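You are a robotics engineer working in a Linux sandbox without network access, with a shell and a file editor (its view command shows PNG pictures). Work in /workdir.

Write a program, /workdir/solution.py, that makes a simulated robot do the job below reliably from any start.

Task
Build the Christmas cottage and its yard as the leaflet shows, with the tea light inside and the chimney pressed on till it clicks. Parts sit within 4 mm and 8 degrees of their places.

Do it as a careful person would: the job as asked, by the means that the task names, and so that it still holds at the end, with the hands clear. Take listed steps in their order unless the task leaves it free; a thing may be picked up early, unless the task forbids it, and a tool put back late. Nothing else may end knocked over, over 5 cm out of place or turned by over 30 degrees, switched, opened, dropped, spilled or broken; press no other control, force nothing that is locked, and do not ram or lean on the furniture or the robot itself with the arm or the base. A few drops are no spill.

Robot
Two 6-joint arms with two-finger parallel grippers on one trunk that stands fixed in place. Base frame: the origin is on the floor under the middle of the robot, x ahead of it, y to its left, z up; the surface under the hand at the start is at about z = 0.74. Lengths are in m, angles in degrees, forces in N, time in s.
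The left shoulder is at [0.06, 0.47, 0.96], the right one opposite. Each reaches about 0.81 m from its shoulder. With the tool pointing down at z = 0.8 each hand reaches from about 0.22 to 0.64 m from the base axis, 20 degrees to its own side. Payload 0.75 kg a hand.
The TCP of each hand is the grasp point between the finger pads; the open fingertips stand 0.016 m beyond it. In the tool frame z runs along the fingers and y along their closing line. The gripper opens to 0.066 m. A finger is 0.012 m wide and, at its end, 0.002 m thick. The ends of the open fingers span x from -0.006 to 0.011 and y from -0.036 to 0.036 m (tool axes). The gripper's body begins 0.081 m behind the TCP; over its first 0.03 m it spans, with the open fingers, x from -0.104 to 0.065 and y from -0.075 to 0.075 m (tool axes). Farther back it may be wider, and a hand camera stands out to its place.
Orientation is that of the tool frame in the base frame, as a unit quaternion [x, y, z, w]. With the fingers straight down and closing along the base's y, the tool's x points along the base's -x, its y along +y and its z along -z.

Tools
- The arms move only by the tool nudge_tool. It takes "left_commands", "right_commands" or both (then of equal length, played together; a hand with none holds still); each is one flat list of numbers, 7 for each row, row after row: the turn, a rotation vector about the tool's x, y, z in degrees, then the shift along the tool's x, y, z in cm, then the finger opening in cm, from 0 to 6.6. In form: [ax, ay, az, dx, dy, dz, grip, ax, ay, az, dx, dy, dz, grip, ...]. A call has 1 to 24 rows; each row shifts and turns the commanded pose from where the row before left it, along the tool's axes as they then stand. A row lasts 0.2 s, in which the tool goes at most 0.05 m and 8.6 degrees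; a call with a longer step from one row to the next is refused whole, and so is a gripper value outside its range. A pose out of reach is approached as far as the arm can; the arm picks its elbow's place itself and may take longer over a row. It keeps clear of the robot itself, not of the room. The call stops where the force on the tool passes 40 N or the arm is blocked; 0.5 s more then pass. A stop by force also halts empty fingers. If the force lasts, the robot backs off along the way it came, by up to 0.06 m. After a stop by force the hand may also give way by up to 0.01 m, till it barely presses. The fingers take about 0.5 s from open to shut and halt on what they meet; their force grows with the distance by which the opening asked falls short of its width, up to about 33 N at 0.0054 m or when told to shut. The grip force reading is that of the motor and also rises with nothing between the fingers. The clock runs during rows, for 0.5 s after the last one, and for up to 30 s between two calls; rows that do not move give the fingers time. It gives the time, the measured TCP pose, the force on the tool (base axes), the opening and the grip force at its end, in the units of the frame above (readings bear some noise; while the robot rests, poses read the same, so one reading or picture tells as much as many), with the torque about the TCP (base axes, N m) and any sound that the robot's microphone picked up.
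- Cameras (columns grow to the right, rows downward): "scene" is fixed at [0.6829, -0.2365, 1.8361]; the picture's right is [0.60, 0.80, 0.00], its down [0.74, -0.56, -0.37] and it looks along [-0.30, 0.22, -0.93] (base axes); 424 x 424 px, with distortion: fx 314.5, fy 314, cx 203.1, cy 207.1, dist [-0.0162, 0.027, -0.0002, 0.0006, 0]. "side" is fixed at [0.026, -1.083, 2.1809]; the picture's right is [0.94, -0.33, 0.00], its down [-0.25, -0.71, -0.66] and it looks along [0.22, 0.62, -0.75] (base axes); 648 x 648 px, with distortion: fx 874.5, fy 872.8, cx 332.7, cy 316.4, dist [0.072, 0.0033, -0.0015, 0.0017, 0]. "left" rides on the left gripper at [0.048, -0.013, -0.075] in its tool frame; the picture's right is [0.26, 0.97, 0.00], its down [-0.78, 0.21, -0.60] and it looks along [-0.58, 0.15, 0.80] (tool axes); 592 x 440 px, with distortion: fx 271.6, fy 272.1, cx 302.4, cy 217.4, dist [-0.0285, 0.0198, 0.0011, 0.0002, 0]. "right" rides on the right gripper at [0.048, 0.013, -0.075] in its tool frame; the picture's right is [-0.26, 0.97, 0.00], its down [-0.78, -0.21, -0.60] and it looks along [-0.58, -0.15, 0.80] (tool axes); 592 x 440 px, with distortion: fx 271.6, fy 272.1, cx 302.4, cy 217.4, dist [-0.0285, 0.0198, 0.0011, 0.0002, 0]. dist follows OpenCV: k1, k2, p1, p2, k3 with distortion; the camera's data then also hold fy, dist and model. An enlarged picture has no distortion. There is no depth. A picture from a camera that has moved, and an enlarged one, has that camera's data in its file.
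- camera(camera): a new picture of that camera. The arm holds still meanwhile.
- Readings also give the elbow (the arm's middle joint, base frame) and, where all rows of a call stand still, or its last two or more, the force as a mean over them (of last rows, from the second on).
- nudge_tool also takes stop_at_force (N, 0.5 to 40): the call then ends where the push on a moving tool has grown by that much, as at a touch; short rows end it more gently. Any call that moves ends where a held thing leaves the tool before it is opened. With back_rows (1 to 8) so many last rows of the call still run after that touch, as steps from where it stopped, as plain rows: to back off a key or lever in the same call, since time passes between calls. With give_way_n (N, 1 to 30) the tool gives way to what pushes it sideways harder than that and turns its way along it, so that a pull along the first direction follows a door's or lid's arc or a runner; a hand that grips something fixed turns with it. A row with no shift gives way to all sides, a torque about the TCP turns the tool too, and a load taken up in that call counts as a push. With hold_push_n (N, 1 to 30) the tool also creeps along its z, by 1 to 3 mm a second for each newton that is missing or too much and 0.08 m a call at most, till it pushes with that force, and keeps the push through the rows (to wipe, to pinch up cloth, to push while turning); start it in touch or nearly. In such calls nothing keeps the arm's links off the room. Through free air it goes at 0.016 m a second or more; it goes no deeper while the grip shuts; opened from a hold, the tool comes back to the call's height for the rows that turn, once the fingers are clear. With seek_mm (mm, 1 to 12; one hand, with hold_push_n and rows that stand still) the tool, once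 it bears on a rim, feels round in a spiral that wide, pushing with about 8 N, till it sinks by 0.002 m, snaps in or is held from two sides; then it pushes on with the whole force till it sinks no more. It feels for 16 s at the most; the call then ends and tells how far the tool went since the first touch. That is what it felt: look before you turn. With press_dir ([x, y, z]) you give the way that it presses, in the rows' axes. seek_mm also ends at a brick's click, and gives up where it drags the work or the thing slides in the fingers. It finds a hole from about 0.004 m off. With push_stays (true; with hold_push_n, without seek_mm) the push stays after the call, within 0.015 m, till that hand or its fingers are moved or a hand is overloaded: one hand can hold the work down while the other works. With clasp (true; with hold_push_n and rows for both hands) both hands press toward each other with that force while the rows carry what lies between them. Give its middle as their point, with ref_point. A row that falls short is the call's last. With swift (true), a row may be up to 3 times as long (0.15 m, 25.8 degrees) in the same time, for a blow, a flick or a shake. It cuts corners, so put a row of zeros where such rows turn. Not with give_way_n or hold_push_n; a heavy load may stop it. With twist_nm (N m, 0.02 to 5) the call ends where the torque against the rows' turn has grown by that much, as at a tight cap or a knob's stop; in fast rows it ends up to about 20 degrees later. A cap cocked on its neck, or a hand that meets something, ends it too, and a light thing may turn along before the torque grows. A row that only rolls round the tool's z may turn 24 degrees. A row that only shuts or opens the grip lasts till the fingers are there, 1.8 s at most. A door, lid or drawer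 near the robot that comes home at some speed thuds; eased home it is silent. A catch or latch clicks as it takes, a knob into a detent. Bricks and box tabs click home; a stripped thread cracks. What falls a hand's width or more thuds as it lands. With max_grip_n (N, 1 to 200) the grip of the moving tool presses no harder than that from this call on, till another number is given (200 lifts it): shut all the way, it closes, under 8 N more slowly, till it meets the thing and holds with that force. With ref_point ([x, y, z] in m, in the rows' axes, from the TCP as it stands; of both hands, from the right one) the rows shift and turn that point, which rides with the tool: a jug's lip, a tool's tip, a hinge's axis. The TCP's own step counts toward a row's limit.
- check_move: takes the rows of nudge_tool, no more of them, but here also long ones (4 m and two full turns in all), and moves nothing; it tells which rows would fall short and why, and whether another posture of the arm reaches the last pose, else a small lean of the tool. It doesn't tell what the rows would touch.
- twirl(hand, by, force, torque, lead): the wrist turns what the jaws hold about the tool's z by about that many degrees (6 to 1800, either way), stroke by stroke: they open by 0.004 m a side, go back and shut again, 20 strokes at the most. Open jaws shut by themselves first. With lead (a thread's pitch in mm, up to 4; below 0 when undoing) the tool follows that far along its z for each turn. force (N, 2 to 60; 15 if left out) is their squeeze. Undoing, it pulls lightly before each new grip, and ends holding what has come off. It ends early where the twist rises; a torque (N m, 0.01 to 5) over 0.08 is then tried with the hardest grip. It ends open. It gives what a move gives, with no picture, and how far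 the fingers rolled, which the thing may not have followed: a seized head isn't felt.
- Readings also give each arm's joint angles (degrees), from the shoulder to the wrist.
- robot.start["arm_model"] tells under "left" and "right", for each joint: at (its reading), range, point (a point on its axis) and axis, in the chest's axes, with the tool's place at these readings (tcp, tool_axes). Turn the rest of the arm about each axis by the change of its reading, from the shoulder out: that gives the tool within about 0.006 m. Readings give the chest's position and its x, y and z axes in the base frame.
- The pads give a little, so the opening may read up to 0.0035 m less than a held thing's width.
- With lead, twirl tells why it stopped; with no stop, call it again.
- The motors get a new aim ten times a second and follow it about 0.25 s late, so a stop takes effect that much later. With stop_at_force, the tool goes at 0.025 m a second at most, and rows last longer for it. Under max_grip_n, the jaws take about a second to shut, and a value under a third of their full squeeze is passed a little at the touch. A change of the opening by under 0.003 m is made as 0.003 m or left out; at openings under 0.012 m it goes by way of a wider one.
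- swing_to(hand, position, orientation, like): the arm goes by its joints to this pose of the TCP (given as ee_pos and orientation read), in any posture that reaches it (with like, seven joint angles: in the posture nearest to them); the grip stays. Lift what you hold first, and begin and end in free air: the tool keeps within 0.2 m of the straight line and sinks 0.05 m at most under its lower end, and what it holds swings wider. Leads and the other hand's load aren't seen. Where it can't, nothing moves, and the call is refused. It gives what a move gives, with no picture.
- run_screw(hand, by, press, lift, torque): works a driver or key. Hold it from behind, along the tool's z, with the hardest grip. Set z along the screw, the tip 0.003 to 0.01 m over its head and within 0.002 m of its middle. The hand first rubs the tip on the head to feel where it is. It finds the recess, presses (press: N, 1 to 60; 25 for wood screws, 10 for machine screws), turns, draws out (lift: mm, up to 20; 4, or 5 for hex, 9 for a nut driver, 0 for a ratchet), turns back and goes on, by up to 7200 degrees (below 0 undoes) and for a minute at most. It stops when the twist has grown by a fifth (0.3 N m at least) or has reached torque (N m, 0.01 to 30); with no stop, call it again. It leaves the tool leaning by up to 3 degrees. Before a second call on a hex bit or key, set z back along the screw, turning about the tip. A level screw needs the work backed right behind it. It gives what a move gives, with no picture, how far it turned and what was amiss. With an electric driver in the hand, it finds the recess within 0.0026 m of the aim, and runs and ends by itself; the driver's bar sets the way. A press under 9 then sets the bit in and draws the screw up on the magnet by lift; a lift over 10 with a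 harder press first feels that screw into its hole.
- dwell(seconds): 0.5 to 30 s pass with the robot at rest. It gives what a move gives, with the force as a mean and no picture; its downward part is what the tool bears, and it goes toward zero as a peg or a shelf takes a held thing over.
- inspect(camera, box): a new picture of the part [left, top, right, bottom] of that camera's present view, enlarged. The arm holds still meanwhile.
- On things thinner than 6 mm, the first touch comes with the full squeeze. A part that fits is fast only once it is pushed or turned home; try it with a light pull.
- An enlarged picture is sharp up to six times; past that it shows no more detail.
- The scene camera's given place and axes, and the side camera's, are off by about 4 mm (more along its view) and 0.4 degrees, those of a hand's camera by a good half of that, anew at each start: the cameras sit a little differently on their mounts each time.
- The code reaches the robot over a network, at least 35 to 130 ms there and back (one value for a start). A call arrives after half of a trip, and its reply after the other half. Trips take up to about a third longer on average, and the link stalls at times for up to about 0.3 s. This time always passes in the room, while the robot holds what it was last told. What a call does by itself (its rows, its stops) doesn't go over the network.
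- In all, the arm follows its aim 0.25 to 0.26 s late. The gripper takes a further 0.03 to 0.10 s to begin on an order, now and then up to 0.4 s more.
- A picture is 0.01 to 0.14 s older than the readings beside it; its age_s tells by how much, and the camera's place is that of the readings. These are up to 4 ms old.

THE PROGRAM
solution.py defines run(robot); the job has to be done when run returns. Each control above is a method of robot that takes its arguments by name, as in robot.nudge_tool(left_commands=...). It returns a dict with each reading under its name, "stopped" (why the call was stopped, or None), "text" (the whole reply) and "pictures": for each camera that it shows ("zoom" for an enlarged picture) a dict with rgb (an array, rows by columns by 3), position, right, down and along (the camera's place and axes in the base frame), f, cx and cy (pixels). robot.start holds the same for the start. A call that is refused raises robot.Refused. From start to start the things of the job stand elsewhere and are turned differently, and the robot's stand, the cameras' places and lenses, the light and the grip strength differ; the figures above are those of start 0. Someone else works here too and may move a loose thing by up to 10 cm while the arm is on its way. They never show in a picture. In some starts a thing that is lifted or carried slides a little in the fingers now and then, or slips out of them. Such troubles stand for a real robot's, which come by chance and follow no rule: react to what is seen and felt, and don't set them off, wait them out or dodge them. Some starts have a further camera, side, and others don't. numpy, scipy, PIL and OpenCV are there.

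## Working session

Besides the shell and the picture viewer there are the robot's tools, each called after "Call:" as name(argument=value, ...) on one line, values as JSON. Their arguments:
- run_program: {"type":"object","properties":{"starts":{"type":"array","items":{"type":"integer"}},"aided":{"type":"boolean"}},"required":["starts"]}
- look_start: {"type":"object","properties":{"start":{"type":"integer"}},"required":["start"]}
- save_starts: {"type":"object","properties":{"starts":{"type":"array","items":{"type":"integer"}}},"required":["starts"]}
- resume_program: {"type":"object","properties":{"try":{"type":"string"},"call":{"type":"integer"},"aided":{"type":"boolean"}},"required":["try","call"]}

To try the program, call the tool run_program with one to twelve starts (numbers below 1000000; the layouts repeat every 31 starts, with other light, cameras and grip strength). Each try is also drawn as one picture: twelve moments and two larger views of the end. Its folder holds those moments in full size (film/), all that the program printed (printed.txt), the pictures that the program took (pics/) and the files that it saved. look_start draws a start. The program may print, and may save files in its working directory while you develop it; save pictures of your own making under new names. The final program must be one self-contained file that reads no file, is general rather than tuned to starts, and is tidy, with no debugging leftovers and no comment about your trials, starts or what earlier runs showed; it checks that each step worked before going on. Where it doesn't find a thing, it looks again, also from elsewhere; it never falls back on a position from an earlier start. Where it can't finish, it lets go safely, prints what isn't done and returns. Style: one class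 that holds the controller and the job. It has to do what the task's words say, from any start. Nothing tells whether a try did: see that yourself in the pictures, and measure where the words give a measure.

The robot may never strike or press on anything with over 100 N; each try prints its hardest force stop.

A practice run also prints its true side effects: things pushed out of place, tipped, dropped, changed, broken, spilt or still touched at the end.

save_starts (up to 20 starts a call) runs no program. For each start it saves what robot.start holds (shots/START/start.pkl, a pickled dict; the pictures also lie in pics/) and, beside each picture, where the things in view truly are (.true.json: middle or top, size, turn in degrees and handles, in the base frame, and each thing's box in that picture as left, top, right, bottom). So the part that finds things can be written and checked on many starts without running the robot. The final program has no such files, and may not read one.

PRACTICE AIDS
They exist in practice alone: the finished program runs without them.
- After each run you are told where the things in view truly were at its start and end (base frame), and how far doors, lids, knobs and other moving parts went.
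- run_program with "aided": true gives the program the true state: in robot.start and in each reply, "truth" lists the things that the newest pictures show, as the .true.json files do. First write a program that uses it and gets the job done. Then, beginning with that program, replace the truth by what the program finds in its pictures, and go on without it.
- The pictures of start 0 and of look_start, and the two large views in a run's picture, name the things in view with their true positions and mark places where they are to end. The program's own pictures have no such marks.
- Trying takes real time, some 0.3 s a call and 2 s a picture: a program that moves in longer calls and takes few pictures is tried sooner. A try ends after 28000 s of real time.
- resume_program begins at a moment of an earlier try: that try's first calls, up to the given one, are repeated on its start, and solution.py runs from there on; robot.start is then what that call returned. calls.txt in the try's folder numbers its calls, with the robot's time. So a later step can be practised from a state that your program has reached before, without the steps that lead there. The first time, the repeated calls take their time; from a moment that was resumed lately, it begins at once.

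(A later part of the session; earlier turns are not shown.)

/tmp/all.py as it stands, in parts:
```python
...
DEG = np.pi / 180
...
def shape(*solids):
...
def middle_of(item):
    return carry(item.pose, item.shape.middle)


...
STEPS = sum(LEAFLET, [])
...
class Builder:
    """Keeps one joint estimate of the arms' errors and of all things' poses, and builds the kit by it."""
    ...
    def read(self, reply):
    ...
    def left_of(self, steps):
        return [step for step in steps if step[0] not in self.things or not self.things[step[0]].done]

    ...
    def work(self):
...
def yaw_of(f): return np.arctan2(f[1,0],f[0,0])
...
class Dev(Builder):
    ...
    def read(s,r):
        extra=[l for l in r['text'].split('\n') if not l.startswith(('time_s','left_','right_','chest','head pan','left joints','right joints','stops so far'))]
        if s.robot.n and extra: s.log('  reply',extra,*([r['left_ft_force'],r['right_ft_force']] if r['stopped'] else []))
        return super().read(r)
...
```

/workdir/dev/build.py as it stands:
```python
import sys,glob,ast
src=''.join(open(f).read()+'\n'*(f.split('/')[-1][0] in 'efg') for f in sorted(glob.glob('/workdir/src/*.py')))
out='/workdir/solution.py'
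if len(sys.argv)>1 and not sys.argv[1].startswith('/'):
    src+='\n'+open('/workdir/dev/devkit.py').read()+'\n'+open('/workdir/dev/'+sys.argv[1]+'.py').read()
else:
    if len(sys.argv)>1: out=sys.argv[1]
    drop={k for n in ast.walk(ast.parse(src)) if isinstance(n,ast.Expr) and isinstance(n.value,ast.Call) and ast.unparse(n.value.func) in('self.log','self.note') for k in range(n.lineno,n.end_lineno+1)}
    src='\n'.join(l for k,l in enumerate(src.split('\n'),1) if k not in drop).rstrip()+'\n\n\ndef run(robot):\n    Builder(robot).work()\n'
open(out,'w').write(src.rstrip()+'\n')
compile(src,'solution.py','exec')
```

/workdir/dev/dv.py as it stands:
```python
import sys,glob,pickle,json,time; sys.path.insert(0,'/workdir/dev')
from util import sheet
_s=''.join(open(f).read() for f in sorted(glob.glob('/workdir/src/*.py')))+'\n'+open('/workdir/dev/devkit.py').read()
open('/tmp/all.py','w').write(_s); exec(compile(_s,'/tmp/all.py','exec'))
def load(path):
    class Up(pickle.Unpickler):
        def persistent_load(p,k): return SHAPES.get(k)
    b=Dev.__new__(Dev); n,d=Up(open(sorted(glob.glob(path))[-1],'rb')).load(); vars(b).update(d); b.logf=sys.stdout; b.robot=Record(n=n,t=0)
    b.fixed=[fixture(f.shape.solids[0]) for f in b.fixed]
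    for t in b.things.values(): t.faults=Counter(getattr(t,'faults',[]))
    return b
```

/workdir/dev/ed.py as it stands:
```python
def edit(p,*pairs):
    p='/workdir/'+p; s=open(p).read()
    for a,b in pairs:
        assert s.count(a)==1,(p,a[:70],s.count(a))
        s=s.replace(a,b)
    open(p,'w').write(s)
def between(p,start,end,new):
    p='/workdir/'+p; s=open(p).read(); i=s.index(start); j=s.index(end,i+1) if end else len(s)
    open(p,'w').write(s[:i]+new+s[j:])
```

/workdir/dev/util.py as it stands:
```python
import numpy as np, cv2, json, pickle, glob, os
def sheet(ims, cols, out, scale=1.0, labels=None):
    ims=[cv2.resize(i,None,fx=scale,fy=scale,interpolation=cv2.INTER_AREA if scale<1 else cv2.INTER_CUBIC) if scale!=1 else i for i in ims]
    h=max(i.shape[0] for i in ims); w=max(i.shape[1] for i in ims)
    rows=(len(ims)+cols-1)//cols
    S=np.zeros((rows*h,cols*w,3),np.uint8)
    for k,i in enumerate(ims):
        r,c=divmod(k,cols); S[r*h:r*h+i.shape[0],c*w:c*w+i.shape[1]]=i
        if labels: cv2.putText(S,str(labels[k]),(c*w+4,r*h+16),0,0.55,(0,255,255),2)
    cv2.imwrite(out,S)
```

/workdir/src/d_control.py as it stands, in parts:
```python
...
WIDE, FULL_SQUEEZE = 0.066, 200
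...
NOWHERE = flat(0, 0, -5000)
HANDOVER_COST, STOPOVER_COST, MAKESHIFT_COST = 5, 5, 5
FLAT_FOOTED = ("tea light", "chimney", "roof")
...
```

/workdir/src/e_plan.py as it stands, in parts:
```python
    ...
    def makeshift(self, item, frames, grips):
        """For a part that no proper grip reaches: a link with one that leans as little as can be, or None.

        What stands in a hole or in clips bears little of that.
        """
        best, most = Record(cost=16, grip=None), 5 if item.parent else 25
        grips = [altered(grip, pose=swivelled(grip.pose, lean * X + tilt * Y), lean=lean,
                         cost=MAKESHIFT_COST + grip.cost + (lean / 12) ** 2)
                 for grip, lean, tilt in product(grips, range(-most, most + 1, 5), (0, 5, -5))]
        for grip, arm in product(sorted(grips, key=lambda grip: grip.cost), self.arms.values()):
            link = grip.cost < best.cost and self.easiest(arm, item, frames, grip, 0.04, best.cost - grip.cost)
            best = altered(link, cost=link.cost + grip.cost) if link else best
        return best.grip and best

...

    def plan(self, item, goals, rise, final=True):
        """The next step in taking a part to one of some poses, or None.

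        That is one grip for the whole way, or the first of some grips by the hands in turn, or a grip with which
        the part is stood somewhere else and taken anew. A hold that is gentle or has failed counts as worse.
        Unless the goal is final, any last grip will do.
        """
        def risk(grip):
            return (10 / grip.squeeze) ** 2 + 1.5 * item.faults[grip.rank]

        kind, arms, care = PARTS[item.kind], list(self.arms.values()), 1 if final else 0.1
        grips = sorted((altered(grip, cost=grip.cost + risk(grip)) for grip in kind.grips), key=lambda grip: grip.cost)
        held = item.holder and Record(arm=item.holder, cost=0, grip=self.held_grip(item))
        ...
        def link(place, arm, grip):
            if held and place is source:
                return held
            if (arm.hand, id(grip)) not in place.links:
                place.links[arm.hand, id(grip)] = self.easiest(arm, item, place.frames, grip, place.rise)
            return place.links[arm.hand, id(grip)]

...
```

```bash
cd /workdir/dev; cat > t112.py <<'EOF'
import sys,io,contextlib,textwrap
import mc; from mc import *
import dv
src=open('/workdir/src/e_plan.py').read(); ns={}
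exec(textwrap.dedent(src[src.index('    def plan('):]).replace("(10 / grip.squeeze) ** 2","(10 / grip.squeeze) ** 2 + %s * (grip.squeeze <= 10)"%sys.argv[1]),vars(dv),ns); Builder.plan=ns['plan']
class S2(Sim):
    def close_on(s,arm,item,grip):
        if 'tree' in item.kind: s.tr.append(item.kind[0]+str(grip.rank)+('h' if item.holder else ''))
        return super().close_on(arm,item,grip)
    def fit_in(s,item,parent,link):
        if 'tree' in item.kind: s.tr.append('(%.0f)'%(link.cost))
        return super().fit_in(item,parent,link)
for seed in [k for k in range(31) if k in L][::2]:
    S2.tr=[]; b=S2(seed)
    with contextlib.redirect_stdout(io.StringIO()): b.work()
    print(seed,'FAIL' if b.left_of(STEPS) else 'ok',b.n,''.join(b.tr),flush=True)
EOF
export OMP_NUM_THREADS=1; (timeout 3000 python t112.py 0 > /tmp/o0 2>&1 & timeout 3000 python t112.py 3 > /tmp/o1 2>&1; wait); paste /tmp/o0 /tmp/o1
```

```text
Still running in the background as job /tmp/bash_jobs.1000/c96f3b666176 (pid 16374).
```

```bash
cat /tmp/bash_jobs.1000/c96f3b666176/stdout | cut -c1-130; for f in /tmp/o0 /tmp/o1; do echo cone $(grep -o "[gpr][12]" $f | wc -l) handovers $(grep -o "h" $f | wc -l) fits $(grep -o "(" $f | wc -l); done
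```

```text
1 ok 564 g0g1h(0)p3p0h(1)r0(1)	1 ok 565 g3g0h(0)p3p0h(1)r0(1)
4 ok 555 g1(0)p0(1)r0r2h(0)	4 ok 555 g0(2)p0(1)r0r2h(0)
6 ok 542 g1(0)p0(0)r2r0h(1)	6 ok 542 g0(1)p0(0)r2r0h(1)
8 ok 602 g1(1)p0(0)p0(0)r3r0h(0)	8 ok 602 g1(1)p0(0)p0(0)r3r0h(0)
12 ok 609 g2g0h(0)p3p0h(0)r3r0hr1h(0)	12 ok 624 g0(0)g0(0)p3p0h(0)r3r0hr1h(0)
15 ok 582 g2g0h(0)p0(0)p0(0)r0(1)	15 ok 597 g0(0)g0(0)p0(0)p0(0)r0(1)
17 ok 571 g1(0)p0(0)r0r2h(0)	17 ok 571 g0(0)p0(0)r0r2h(0)
19 ok 645 g3g0h(0)p0(0)p0(0)r3r0hr1h(0)	19 ok 645 g3g0h(0)p0(0)p0(0)r3r0hr1h(0)
21 ok 595 g2g0h(0)p0(0)p0(1)r0(1)r0(1)	21 ok 610 g0(0)g0(0)p0(0)p0(1)r0(1)r0(1)
23 ok 605 g2g0h(0)p0(0)p0(0)r3r0hr1h(0)	23 ok 621 g0(0)g0(0)p0(0)p0(0)r0r3hr0h(0)
25 ok 607 r0g1(0)p3p0h(0)r0r2h(0)	25 ok 607 r0g0(0)p3p0h(0)r0r2h(0)
27 ok 610 r0g0(1)p3p1h(3)r3r0h(0)	27 ok 610 r0g0(1)p3p1h(3)r3r0h(0)
29 ok 618 g2g0h(0)p3p0h(0)r3r0hr1h(0)	29 ok 633 g0(0)g0(0)p3p0h(0)r3r0hr1h(0)
cone 20 handovers 26 fits 45
cone 9 handovers 21 fits 50
```

```bash
cd /workdir && python - <<'EOF'
import sys; sys.path.insert(0,'/workdir/dev')
from ed import *
edit('src/d_control.py',("HANDOVER_COST, STOPOVER_COST, MAKESHIFT_COST = 5, 5, 5","HANDOVER_COST, STOPOVER_COST, MAKESHIFT_COST, CONE_COST = 5, 5, 5, 3"))
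edit('src/e_plan.py',("""            return (10 / grip.squeeze) ** 2 + 1.5 * item.faults[grip.rank]
""","""            on_cone = "tree" in item.kind and grip.squeeze < FULL_SQUEEZE
            return (10 / grip.squeeze) ** 2 + CONE_COST * on_cone + 1.5 * item.faults[grip.rank]
"""),
("A hold that is gentle or has failed counts as worse.","A hold that is gentle, is on a cone or has failed counts as worse."),
("Record(cost=16, grip=None)","Record(cost=19, grip=None)"))
EOF
python dev/build.py; awk 'length>130' solution.py; tar czf bak/ctx18b.tgz src dev/*.py; cd dev; export OMP_NUM_THREADS=1; (timeout 570 python mc.py "[191,301,303,305,307]" > /tmp/m0 2>&1 & timeout 570 python mc.py "[300,302,304,306,308]" > /tmp/m1 2>&1; wait); cat /tmp/m0 /tmp/m1 | cut -c1-110
```

```text
191 ok 93s n=634 F:gable 2; h:gabl*2; h:wind*3; h:pink; h:red ; h:lamp; h:fenc
301 ok 70s n=572 h:chim; h:red 
303 ok 106s n=644 T:left*2; F:gable 2; A:red tree; h:gree; h:fenc
305 ok 81s n=569 h:gree; h:pink; h:red 
307 ok 78s n=556 h:chim; h:red 
300 FAIL window wall 88s n=285 moved; T:moved; h:post*2; T:left; T:right; A:window wall*4; T:no grip gets hold
302 ok 74s n=577 h:chim; h:gree; h:pink; h:fenc
304 ok 81s n=588 moved; T:moved; h:gree; h:pink
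306 ok 64s n=546 h:red 
308 FAIL pink tree 152s n=527 moved; T:moved; h:post*2; F:gable 2; A:gable 2; h:gabl*5; T:left; F:roof; h:chim
```

```bash
cd /workdir/dev; sed -n '10,16p;93,100p' mc.py | cut -c1-230; grep "^308" /tmp/m1 | cut -c100-300; python - <<'EOF'
from dv import *
for s,n in((300,'window wall'),(308,'pink tree')):
    b=load('/tmp/mc/%d.pkl'%s); print(s,b.fixed[0].shape.solids[0].low[0],[(k,(middle_of(b.things[k])*1e3).round(),round(yaw_of(b.things[k].pose)/DEG)) for k in('base','rack',n)])
EOF
```

```text
    def __init__(s,seed,out=None):
        s.out=out or open('/tmp/mc/%d.txt'%seed,'w'); s.seed=seed; s.r=np.random.default_rng(seed); s.n=0; s.events=[]
        s.robot=Record(Refused=KeyError); s.spread=np.zeros((0,0)); s.things={}; s.fixed=[]; s.arms={}; s.moment=0; s.clicked=False
        for hand in SIDE:
            a=s.arms[hand]=Record(hand=hand,slot=s.allot(ARM_SPREAD),error=np.zeros(24),grip=WIDE,opening=WIDE,load=None,lens=REF.arms[hand].lens,synced=True,view=None)
            a.error[:6]=s.r.normal(size=6)*np.array([.7,.7,.7,2,2,2])*DEG; a.aim=a.joints=joints_for(hand,s.rest_pose(a))
        s.scene=Record(slot=s.allot(spread_of(6,.4)),error=np.zeros(6)); s.refresh()
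    def look(s,arms,focus,close=None):
        s.tick(); base=s.things['base']
        if s.mover and focus==[base]:
            s.mover=False
            for _ in range(30):
                d=turn(Z*s.r.uniform(0,6.3))@X*s.r.uniform(.05,.1) if s.seed>=31 else np.array([.09,.02,0]); m=moved(base,shifted(base.pose,d))
                if s.seed<31 or gap([m],s.others(base,*s.fixed[:1]),.005)>=.005: base.pose=m.pose; s.log('MOVED',d); s.events.append('moved'); raise Trouble('moved')
        return []
oof; h:chim; A:pink tree*4; T:no grip gets hold of the pink tree*4; EXC
300 0.37 [('base', array([474., -31., 753.]), -104), ('rack', array([567., 316., 756.]), -88), ('window wall', array([519., 250., 793.]), -88)]
308 0.37 [('base', array([482.,  36., 753.]), 162), ('rack', array([561., 356., 757.]), -86), ('pink tree', array([ 819., -316.,  752.]), 169)]
```

```bash
grep -A30 Traceback /tmp/mc/308.txt | grep -v "^ *\^\|^ *~" | tail -8 | cut -c1-160; grep -E "drag|MOVED|TROUBLE" /tmp/mc/300.txt | cut -c1-110 | uniq | head
```

```text
    return super().build(name,*a)
  File "/tmp/all.py", line 2284, in build
    self.make_room(item, parent.pose @ spot)
  File "/workdir/dev/mc.py", line 116, in make_room
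    def make_room(s,item,seat): s.keep('room '+item.name); super().make_room(item,seat)
  File "/workdir/dev/mc.py", line 111, in keep
    if s.kept>5: raise RuntimeError('many')
RuntimeError: many
[12] drag base [624.22  -4.6  760.  ] [-163.35   24.6     0.  ]
[14] MOVED [-0.08 -0.03  0.  ]
[14] TROUBLE moved
[14] drag base [547.47 -32.65 760.  ] [-86.6   52.65   0.  ]
[26] drag base [507.58  -8.4  760.  ] [-46.72  28.4    0.  ]
[220] drag rack [602.34 306.65 758.  ] [-39.39  10.65   0.  ]
[262] drag base [464.28  17.92 760.  ] [ -3.42 -57.92   0.  ]
[273] TROUBLE no grip gets hold of the window wall
[275] TROUBLE no grip gets hold of the window wall
[277] TROUBLE no grip gets hold of the window wall
```

```bash
cd /workdir && python dev/build.py && cp solution.py bak/final_048.py && tail -3 solution.py
```

```text
def run(robot):
    Builder(robot).work()
```

Call:
run_program(starts=[156,121,99,131,163,195,227,259])

```text
start 156: the program ran to its end; ended at 1593 s after 935 calls; force stops 0; side effects: none; picture: runs/048_start156/film.png
truly, at the start (base frame, m): snowy yard base middle [0.471, 0.075, 0.752], turned -87.0 degrees; grooved corner post middle [0.297, 0.483, 0.785], turned -83.0 degrees; grooved corner post middle [0.305, 0.417, 0.785], turned -83.0 degrees; grooved corner post middle [0.314, 0.352, 0.785], turned -83.0 degrees; grooved corner post middle [0.322, 0.286, 0.785], turned -83.0 degrees; door wall middle [0.361, 0.456, 0.793], turned -83.0 degrees; window wall middle [0.378, 0.327, 0.793], turned -83.0 degrees; gable wall middle [0.418, 0.483, 0.812], turned -83.0 degrees; gable wall middle [0.492, 0.493, 0.812], turned -83.0 degrees; battery tea light middle [0.362, -0.214, 0.776], turned 61.0 degrees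; cottage roof middle [0.491, 0.316, 0.794], turned -83.0 degrees; picket fence middle [0.315, -0.315, 0.77], turned -90.0 degrees; picket fence middle [0.37, -0.315, 0.77], turned -90.0 degrees; green brush tree middle [0.676, -0.337, 0.754], turned -133.0 degrees; pink brush tree middle [0.645, -0.254, 0.753], turned -33.0 degrees; red brush tree middle [0.496, -0.387, 0.788], turned -89.0 degrees
truly, at the end (base frame, m): snowy yard base middle [0.372, 0.064, 0.752], turned -87.0 degrees; grooved corner post middle [0.44, 0.121, 0.787], turned -177.0 degrees; grooved corner post middle [0.446, 0.015, 0.787], turned 93.0 degrees; grooved corner post middle [0.373, 0.011, 0.787], turned 3.0 degrees; grooved corner post middle [0.366, 0.117, 0.787], turned -87.0 degrees; door wall middle [0.37, 0.064, 0.795], turned -87.0 degrees; window wall middle [0.444, 0.068, 0.795], turned 93.0 degrees; gable wall middle [0.409, 0.013, 0.814], turned -177.0 degrees; gable wall middle [0.404, 0.119, 0.814], turned -177.0 degrees; battery tea light middle [0.406, 0.067, 0.778], turned 122.0 degrees; cottage roof middle [0.406, 0.066, 0.859], turned 93.0 degrees; picket fence middle [0.289, 0.001, 0.772], turned 93.0 degrees; picket fence middle [0.282, 0.116, 0.772], turned 93.0 degrees; green brush tree middle [0.428, 0.17, 0.806], turned -33.0 degrees; pink brush tree middle [0.346, 0.162, 0.788], turned -168.0 degrees; red brush tree middle [0.433, -0.036, 0.796], turned -64.0 degrees
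The cottage and its yard are built.

start 121: the program ran to its end; ended at 4314 s after 2319 calls; force stops 0; side effects: none; picture: runs/048_start121/film.png
truly, at the start (base frame, m): snowy yard base middle [0.516, 0.028, 0.752], turned -14.0 degrees; grooved corner post middle [0.386, 0.436, 0.785], turned -90.0 degrees; grooved corner post middle [0.386, 0.37, 0.785], turned -90.0 degrees; grooved corner post middle [0.387, 0.304, 0.785], turned -90.0 degrees; grooved corner post middle [0.387, 0.238, 0.785], turned -90.0 degrees; door wall middle [0.446, 0.402, 0.793], turned -90.0 degrees; window wall middle [0.447, 0.272, 0.793], turned -90.0 degrees; gable wall middle [0.506, 0.422, 0.812], turned -90.0 degrees; gable wall middle [0.581, 0.423, 0.812], turned -90.0 degrees; battery tea light middle [0.385, -0.182, 0.776], turned -104.0 degrees; cottage roof middle [0.557, 0.286, 0.794], turned -90.0 degrees; picket fence middle [0.415, -0.365, 0.77], turned -90.0 degrees; picket fence middle [0.47, -0.365, 0.77], turned -90.0 degrees; green brush tree middle [0.615, -0.2, 0.804], turned -90.0 degrees; pink brush tree middle [0.53, -0.117, 0.753], turned -152.0 degrees; red brush tree middle [0.46, -0.517, 0.754], turned 2.0 degrees
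truly, at the end (base frame, m): snowy yard base middle [0.416, 0.053, 0.752], turned -10.0 degrees; grooved corner post middle [0.377, 0.133, 0.787], turned -100.0 degrees; grooved corner post middle [0.481, 0.115, 0.787], turned 170.0 degrees; grooved corner post middle [0.468, 0.042, 0.788], turned 80.0 degrees; grooved corner post middle [0.364, 0.061, 0.787], turned -10.0 degrees; door wall middle [0.438, 0.402, 0.793], turned -91.0 degrees; window wall middle [0.437, 0.272, 0.793], turned -91.0 degrees; gable wall middle [0.499, 0.421, 0.812], turned -91.0 degrees; gable wall middle [0.574, 0.42, 0.812], turned -91.0 degrees; battery tea light middle [0.385, -0.182, 0.776], turned -104.0 degrees; cottage roof middle [0.548, 0.284, 0.794], turned -90.0 degrees; picket fence middle [0.415, -0.365, 0.77], turned -90.0 degrees; picket fence middle [0.47, -0.365, 0.77], turned -90.0 degrees; green brush tree middle [0.615, -0.2, 0.804], turned -90.0 degrees; pink brush tree middle [0.53, -0.117, 0.753], turned -152.0 degrees; red brush tree middle [0.46, -0.517, 0.754], turned 2.0 degrees
Stopped: the tea light is not where it was expected.
Not in place: tea light, gable 1, gable 2, window wall, door wall, roof, chimney, green tree, pink tree, red tree, snowman, lamp, fence 1, fence 2.

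start 99: the program ran to its end; ended at 1314 s after 862 calls; force stops 0; side effects: none; picture: runs/048_start99/film.png
truly, at the start (base frame, m): snowy yard base middle [0.508, -0.007, 0.752], turned 13.0 degrees; grooved corner post middle [0.395, 0.451, 0.785], turned -108.0 degrees; grooved corner post middle [0.374, 0.388, 0.785], turned -108.0 degrees; grooved corner post middle [0.354, 0.325, 0.785], turned -108.0 degrees; grooved corner post middle [0.333, 0.263, 0.785], turned -108.0 degrees; door wall middle [0.441, 0.399, 0.793], turned -108.0 degrees; window wall middle [0.4, 0.275, 0.793], turned -108.0 degrees; gable wall middle [0.504, 0.399, 0.812], turned -108.0 degrees; gable wall middle [0.575, 0.376, 0.812], turned -108.0 degrees; battery tea light middle [0.508, -0.377, 0.776], turned -93.0 degrees; cottage roof middle [0.5, 0.217, 0.794], turned -4.0 degrees; picket fence middle [0.401, -0.386, 0.77], turned -84.0 degrees; picket fence middle [0.456, -0.38, 0.77], turned -84.0 degrees; green brush tree middle [0.584, -0.201, 0.804], turned -84.0 degrees; pink brush tree middle [0.592, -0.286, 0.786], turned -84.0 degrees; red brush tree middle [0.608, -0.439, 0.788], turned 41.0 degrees
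truly, at the end (base frame, m): snowy yard base middle [0.379, 0.011, 0.752], turned 18.0 degrees; grooved corner post middle [0.306, 0.063, 0.787], turned -72.0 degrees; grooved corner post middle [0.407, 0.096, 0.787], turned -162.0 degrees; grooved corner post middle [0.43, 0.025, 0.788], turned 108.0 degrees; grooved corner post middle [0.329, -0.007, 0.787], turned 18.0 degrees; door wall middle [0.38, 0.01, 0.795], turned -162.0 degrees; window wall middle [0.357, 0.08, 0.795], turned 18.0 degrees; gable wall middle [0.419, 0.06, 0.814], turned 108.0 degrees; gable wall middle [0.317, 0.027, 0.814], turned 108.0 degrees; battery tea light middle [0.369, 0.045, 0.778], turned 18.0 degrees; cottage roof middle [0.37, 0.044, 0.859], turned 18.0 degrees; picket fence middle [0.46, -0.053, 0.772], turned 18.0 degrees; picket fence middle [0.351, -0.088, 0.772], turned 18.0 degrees; green brush tree middle [0.262, 0.038, 0.806], turned -99.0 degrees; pink brush tree middle [0.29, -0.039, 0.788], turned -79.0 degrees; red brush tree middle [0.46, 0.095, 0.797], turned 12.0 degrees
The cottage and its yard are built.

start 131: the program ran to its end; ended at 1672 s after 973 calls; force stops 0; side effects: none; picture: runs/048_start131/film.png
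truly, at the start (base frame, m): snowy yard base middle [0.52, 0.02, 0.752], turned -95.0 degrees; grooved corner post middle [0.372, 0.464, 0.785], turned -98.0 degrees; grooved corner post middle [0.363, 0.398, 0.785], turned -98.0 degrees; grooved corner post middle [0.354, 0.333, 0.785], turned -98.0 degrees; grooved corner post middle [0.345, 0.268, 0.785], turned -98.0 degrees; door wall middle [0.426, 0.421, 0.793], turned -98.0 degrees; window wall middle [0.408, 0.292, 0.793], turned -98.0 degrees; gable wall middle [0.488, 0.432, 0.812], turned -98.0 degrees; gable wall middle [0.563, 0.422, 0.812], turned -98.0 degrees; battery tea light middle [0.357, -0.242, 0.776], turned 57.0 degrees; cottage roof middle [0.568, 0.266, 0.794], turned -17.0 degrees; picket fence middle [0.337, -0.365, 0.77], turned -96.0 degrees; picket fence middle [0.392, -0.37, 0.77], turned -96.0 degrees; green brush tree middle [0.612, -0.201, 0.798], turned -121.0 degrees; pink brush tree middle [0.544, -0.305, 0.786], turned -96.0 degrees; red brush tree middle [0.536, -0.39, 0.794], turned -96.0 degrees
truly, at the end (base frame, m): snowy yard base middle [0.369, 0.043, 0.752], turned -95.0 degrees; grooved corner post middle [0.445, 0.089, 0.787], turned 175.0 degrees; grooved corner post middle [0.435, -0.017, 0.787], turned 85.0 degrees; grooved corner post middle [0.362, -0.01, 0.787], turned -6.0 degrees; grooved corner post middle [0.372, 0.095, 0.787], turned -95.0 degrees; door wall middle [0.367, 0.042, 0.795], turned -95.0 degrees; window wall middle [0.441, 0.035, 0.795], turned 84.0 degrees; gable wall middle [0.399, -0.014, 0.814], turned -5.0 degrees; gable wall middle [0.409, 0.092, 0.814], turned 175.0 degrees; battery tea light middle [0.403, 0.04, 0.778],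 turned 88.0 degrees; cottage roof middle [0.404, 0.039, 0.859], turned -95.0 degrees; picket fence middle [0.278, -0.007, 0.772], turned 84.0 degrees; picket fence middle [0.289, 0.108, 0.772], turned -95.0 degrees; green brush tree middle [0.44, 0.139, 0.806], turned 132.0 degrees; pink brush tree middle [0.359, 0.144, 0.788], turned -37.0 degrees; red brush tree middle [0.414, -0.065, 0.796], turned 125.0 degrees
The cottage and its yard are built.

start 163: the program ran to its end; ended at 1625 s after 955 calls; force stops 0; side effects: none; picture: runs/048_start163/film.png
truly, at the start (base frame, m): snowy yard base middle [0.426, 0.128, 0.752], turned -159.0 degrees; grooved corner post middle [0.307, 0.563, 0.785], turned -95.0 degrees; grooved corner post middle [0.301, 0.497, 0.785], turned -95.0 degrees; grooved corner post middle [0.296, 0.431, 0.785], turned -95.0 degrees; grooved corner post middle [0.29, 0.365, 0.785], turned -95.0 degrees; door wall middle [0.364, 0.523, 0.793], turned -95.0 degrees; window wall middle [0.353, 0.393, 0.793], turned -95.0 degrees; gable wall middle [0.425, 0.538, 0.812], turned -95.0 degrees; gable wall middle [0.5, 0.531, 0.812], turned -95.0 degrees; battery tea light middle [0.249, -0.327, 0.753], turned -101.0 degrees; cottage roof middle [0.483, 0.363, 0.794], turned -92.0 degrees; picket fence middle [0.343, -0.284, 0.77], turned -84.0 degrees; picket fence middle [0.398, -0.278, 0.77], turned -84.0 degrees; green brush tree middle [0.525, -0.098, 0.804], turned -84.0 degrees; pink brush tree middle [0.534, -0.183, 0.786], turned -84.0 degrees; red brush tree middle [0.56, -0.409, 0.754], turned -117.0 degrees
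truly, at the end (base frame, m): snowy yard base middle [0.366, 0.075, 0.752], turned -159.0 degrees; grooved corner post middle [0.441, 0.026, 0.788], turned 111.0 degrees; grooved corner post middle [0.342, -0.011, 0.788], turned 21.0 degrees; grooved corner post middle [0.316, 0.058, 0.788], turned -69.0 degrees; grooved corner post middle [0.415, 0.096, 0.787], turned -159.0 degrees; door wall middle [0.366, 0.076, 0.795], turned -159.0 degrees; window wall middle [0.393, 0.007, 0.795], turned -159.0 degrees; gable wall middle [0.329, 0.023, 0.814], turned 111.0 degrees; gable wall middle [0.429, 0.061, 0.814], turned -69.0 degrees; battery tea light middle [0.379, 0.042, 0.778], turned -66.0 degrees; cottage roof middle [0.377, 0.041, 0.859], turned -159.0 degrees; picket fence middle [0.281, 0.135, 0.772], turned -159.0 degrees; picket fence middle [0.39, 0.176, 0.772], turned -159.0 degrees; green brush tree middle [0.485, 0.054, 0.806], turned -134.0 degrees; pink brush tree middle [0.453, 0.129, 0.788], turned 31.0 degrees; red brush tree middle [0.289, -0.013, 0.796], turned 140.0 degrees
The cottage and its yard are built.

start 195: the program ran to its end; ended at 1802 s after 1086 calls; force stops 0; side effects: none; picture: runs/048_start195/film.png
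truly, at the start (base frame, m): snowy yard base middle [0.455, 0.028, 0.752], turned -171.0 degrees; grooved corner post middle [0.348, 0.465, 0.785], turned -94.0 degrees; grooved corner post middle [0.344, 0.399, 0.785], turned -94.0 degrees; grooved corner post middle [0.339, 0.333, 0.785], turned -94.0 degrees; grooved corner post middle [0.334, 0.267, 0.785], turned -94.0 degrees; door wall middle [0.406, 0.426, 0.793], turned -94.0 degrees; window wall middle [0.396, 0.296, 0.793], turned -94.0 degrees; gable wall middle [0.467, 0.441, 0.812], turned -94.0 degrees; gable wall middle [0.542, 0.436, 0.812], turned -94.0 degrees; battery tea light middle [0.518, -0.13, 0.765], turned 6.0 degrees; cottage roof middle [0.535, 0.292, 0.794], turned 33.0 degrees; picket fence middle [0.369, -0.359, 0.77], turned -90.0 degrees; picket fence middle [0.424, -0.359, 0.77], turned -90.0 degrees; green brush tree middle [0.604, -0.514, 0.754], turned -177.0 degrees; pink brush tree middle [0.57, -0.28, 0.786], turned -90.0 degrees; red brush tree middle [0.569, -0.365, 0.794], turned -90.0 degrees
truly, at the end (base frame, m): snowy yard base middle [0.367, 0.039, 0.752], turned -173.0 degrees; grooved corner post middle [0.428, -0.026, 0.787], turned 97.0 degrees; grooved corner post middle [0.323, -0.039, 0.787], turned 7.0 degrees; grooved corner post middle [0.314, 0.034, 0.787], turned -83.0 degrees; grooved corner post middle [0.419, 0.047, 0.787], turned -173.0 degrees; door wall middle [0.366, 0.04, 0.795], turned 7.0 degrees; window wall middle [0.374, -0.033, 0.795], turned -173.0 degrees; gable wall middle [0.318, -0.002, 0.814], turned 96.0 degrees; gable wall middle [0.423, 0.01, 0.814], turned 97.0 degrees; battery tea light middle [0.371, 0.004, 0.778],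 turned 73.0 degrees; cottage roof middle [0.37, 0.004, 0.859], turned 7.0 degrees; picket fence middle [0.299, 0.118, 0.772], turned 7.0 degrees; picket fence middle [0.414, 0.131, 0.772], turned -173.0 degrees; green brush tree middle [0.476, -0.01, 0.806], turned -139.0 degrees; pink brush tree middle [0.463, 0.071, 0.788], turned -70.0 degrees; red brush tree middle [0.271, -0.028, 0.796], turned 5.0 degrees
The cottage and its yard are built.

start 227: the program ran to its end; ended at 1427 s after 891 calls; force stops 0; side effects: none; picture: runs/048_start227/film.png
truly, at the start (base frame, m): snowy yard base middle [0.457, -0.024, 0.752], turned -1.0 degrees; grooved corner post middle [0.356, 0.45, 0.785], turned -93.0 degrees; grooved corner post middle [0.353, 0.384, 0.785], turned -93.0 degrees; grooved corner post middle [0.349, 0.318, 0.785], turned -93.0 degrees; grooved corner post middle [0.346, 0.252, 0.785], turned -93.0 degrees; door wall middle [0.415, 0.411, 0.793], turned -93.0 degrees; window wall middle [0.407, 0.282, 0.793], turned -93.0 degrees; gable wall middle [0.475, 0.428, 0.812], turned -93.0 degrees; gable wall middle [0.55, 0.424, 0.812], turned -93.0 degrees; battery tea light middle [0.634, -0.295, 0.759], turned -93.0 degrees; cottage roof middle [0.536, 0.268, 0.794], turned -137.0 degrees; picket fence middle [0.354, -0.361, 0.77], turned -91.0 degrees; picket fence middle [0.409, -0.362, 0.77], turned -91.0 degrees; green brush tree middle [0.612, -0.2, 0.798], turned 145.0 degrees; pink brush tree middle [0.496, -0.513, 0.753], turned 177.0 degrees; red brush tree middle [0.554, -0.368, 0.794], turned -91.0 degrees
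truly, at the end (base frame, m): snowy yard base middle [0.373, 0.044, 0.752], turned 2.0 degrees; grooved corner post middle [0.317, 0.113, 0.788], turned -88.0 degrees; grooved corner post middle [0.423, 0.118, 0.787], turned -177.0 degrees; grooved corner post middle [0.426, 0.044, 0.787], turned 92.0 degrees; grooved corner post middle [0.32, 0.039, 0.788], turned 2.0 degrees; door wall middle [0.372, 0.041, 0.795], turned 3.0 degrees; window wall middle [0.369, 0.115, 0.795], turned 3.0 degrees; gable wall middle [0.425, 0.08, 0.814], turned 92.0 degrees; gable wall middle [0.318, 0.076, 0.814], turned -87.0 degrees; battery tea light middle [0.371, 0.078, 0.778], turned 42.0 degrees; cottage roof middle [0.37, 0.078, 0.859], turned -177.0 degrees; picket fence middle [0.434, -0.04, 0.772], turned -178.0 degrees; picket fence middle [0.318, -0.044, 0.772], turned 2.0 degrees; green brush tree middle [0.267, 0.102, 0.806], turned 129.0 degrees; pink brush tree middle [0.274, 0.019, 0.788], turned 81.0 degrees; red brush tree middle [0.473, 0.103, 0.796], turned 45.0 degrees
The cottage and its yard are built.

start 259: the program ran to its end; ended at 1545 s after 931 calls; force stops 0; side effects: none; picture: runs/048_start259/film.png
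truly, at the start (base frame, m): snowy yard base middle [0.485, 0.11, 0.752], turned 83.0 degrees; grooved corner post middle [0.415, 0.522, 0.785], turned -88.0 degrees; grooved corner post middle [0.417, 0.456, 0.785], turned -88.0 degrees; grooved corner post middle [0.419, 0.39, 0.785], turned -88.0 degrees; grooved corner post middle [0.421, 0.324, 0.785], turned -88.0 degrees; door wall middle [0.476, 0.488, 0.793], turned -88.0 degrees; window wall middle [0.48, 0.358, 0.793], turned -88.0 degrees; gable wall middle [0.536, 0.51, 0.812], turned -88.0 degrees; gable wall middle [0.611, 0.512, 0.812], turned -88.0 degrees; battery tea light middle [0.596, -0.133, 0.776], turned -166.0 degrees; cottage roof middle [0.578, 0.353, 0.794], turned 71.0 degrees; picket fence middle [0.405, -0.259, 0.77], turned -94.0 degrees; picket fence middle [0.46, -0.262, 0.77], turned -94.0 degrees; green brush tree middle [0.668, -0.193, 0.798], turned -16.0 degrees; pink brush tree middle [0.541, -0.419, 0.753], turned -13.0 degrees; red brush tree middle [0.604, -0.277, 0.794], turned -94.0 degrees
truly, at the end (base frame, m): snowy yard base middle [0.388, 0.104, 0.753], turned 87.0 degrees; grooved corner post middle [0.312, 0.054, 0.786], turned -3.0 degrees; grooved corner post middle [0.318, 0.16, 0.787], turned -93.0 degrees; grooved corner post middle [0.392, 0.156, 0.788], turned 177.0 degrees; grooved corner post middle [0.386, 0.05, 0.787], turned 87.0 degrees; door wall middle [0.39, 0.104, 0.795], turned 87.0 degrees; window wall middle [0.316, 0.108, 0.794], turned -93.0 degrees; gable wall middle [0.354, 0.158, 0.814], turned 176.0 degrees; gable wall middle [0.348, 0.052, 0.813], turned -3.0 degrees; battery tea light middle [0.353, 0.105, 0.778], turned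 -178.0 degrees; cottage roof middle [0.351, 0.104, 0.858], turned 87.0 degrees; picket fence middle [0.477, 0.157, 0.773], turned -93.0 degrees; picket fence middle [0.47, 0.041, 0.773], turned 87.0 degrees; green brush tree middle [0.319, 0.004, 0.805], turned 103.0 degrees; pink brush tree middle [0.401, 0.002, 0.788], turned 69.0 degrees; red brush tree middle [0.338, 0.209, 0.797], turned 45.0 degrees
The cottage and its yard are built.
```

```bash
cd /workdir; ls; ls runs | tail -12; cat runs/048_start121/printed.txt; wc -l runs/048_start121/calls.txt; ls runs/048_start121/pics | wc -l; ls runs/048_start121
```

```text
bak
dev
pics
runs
shots
solution.py
src
src_old
start0
v
045_start92
045_start93
046_start90
047_start90
048_start121
048_start131
048_start156
048_start163
048_start195
048_start227
048_start259
048_start99
Stopped: the tea light is not where it was expected.
Not in place: tea light, gable 1, gable 2, window wall, door wall, roof, chimney, green tree, pink tree, red tree, snowman, lamp, fence 1, fence 2.
2319 runs/048_start121/calls.txt
2948
calls.txt
film
film.png
pics
printed.txt
solution.py
```

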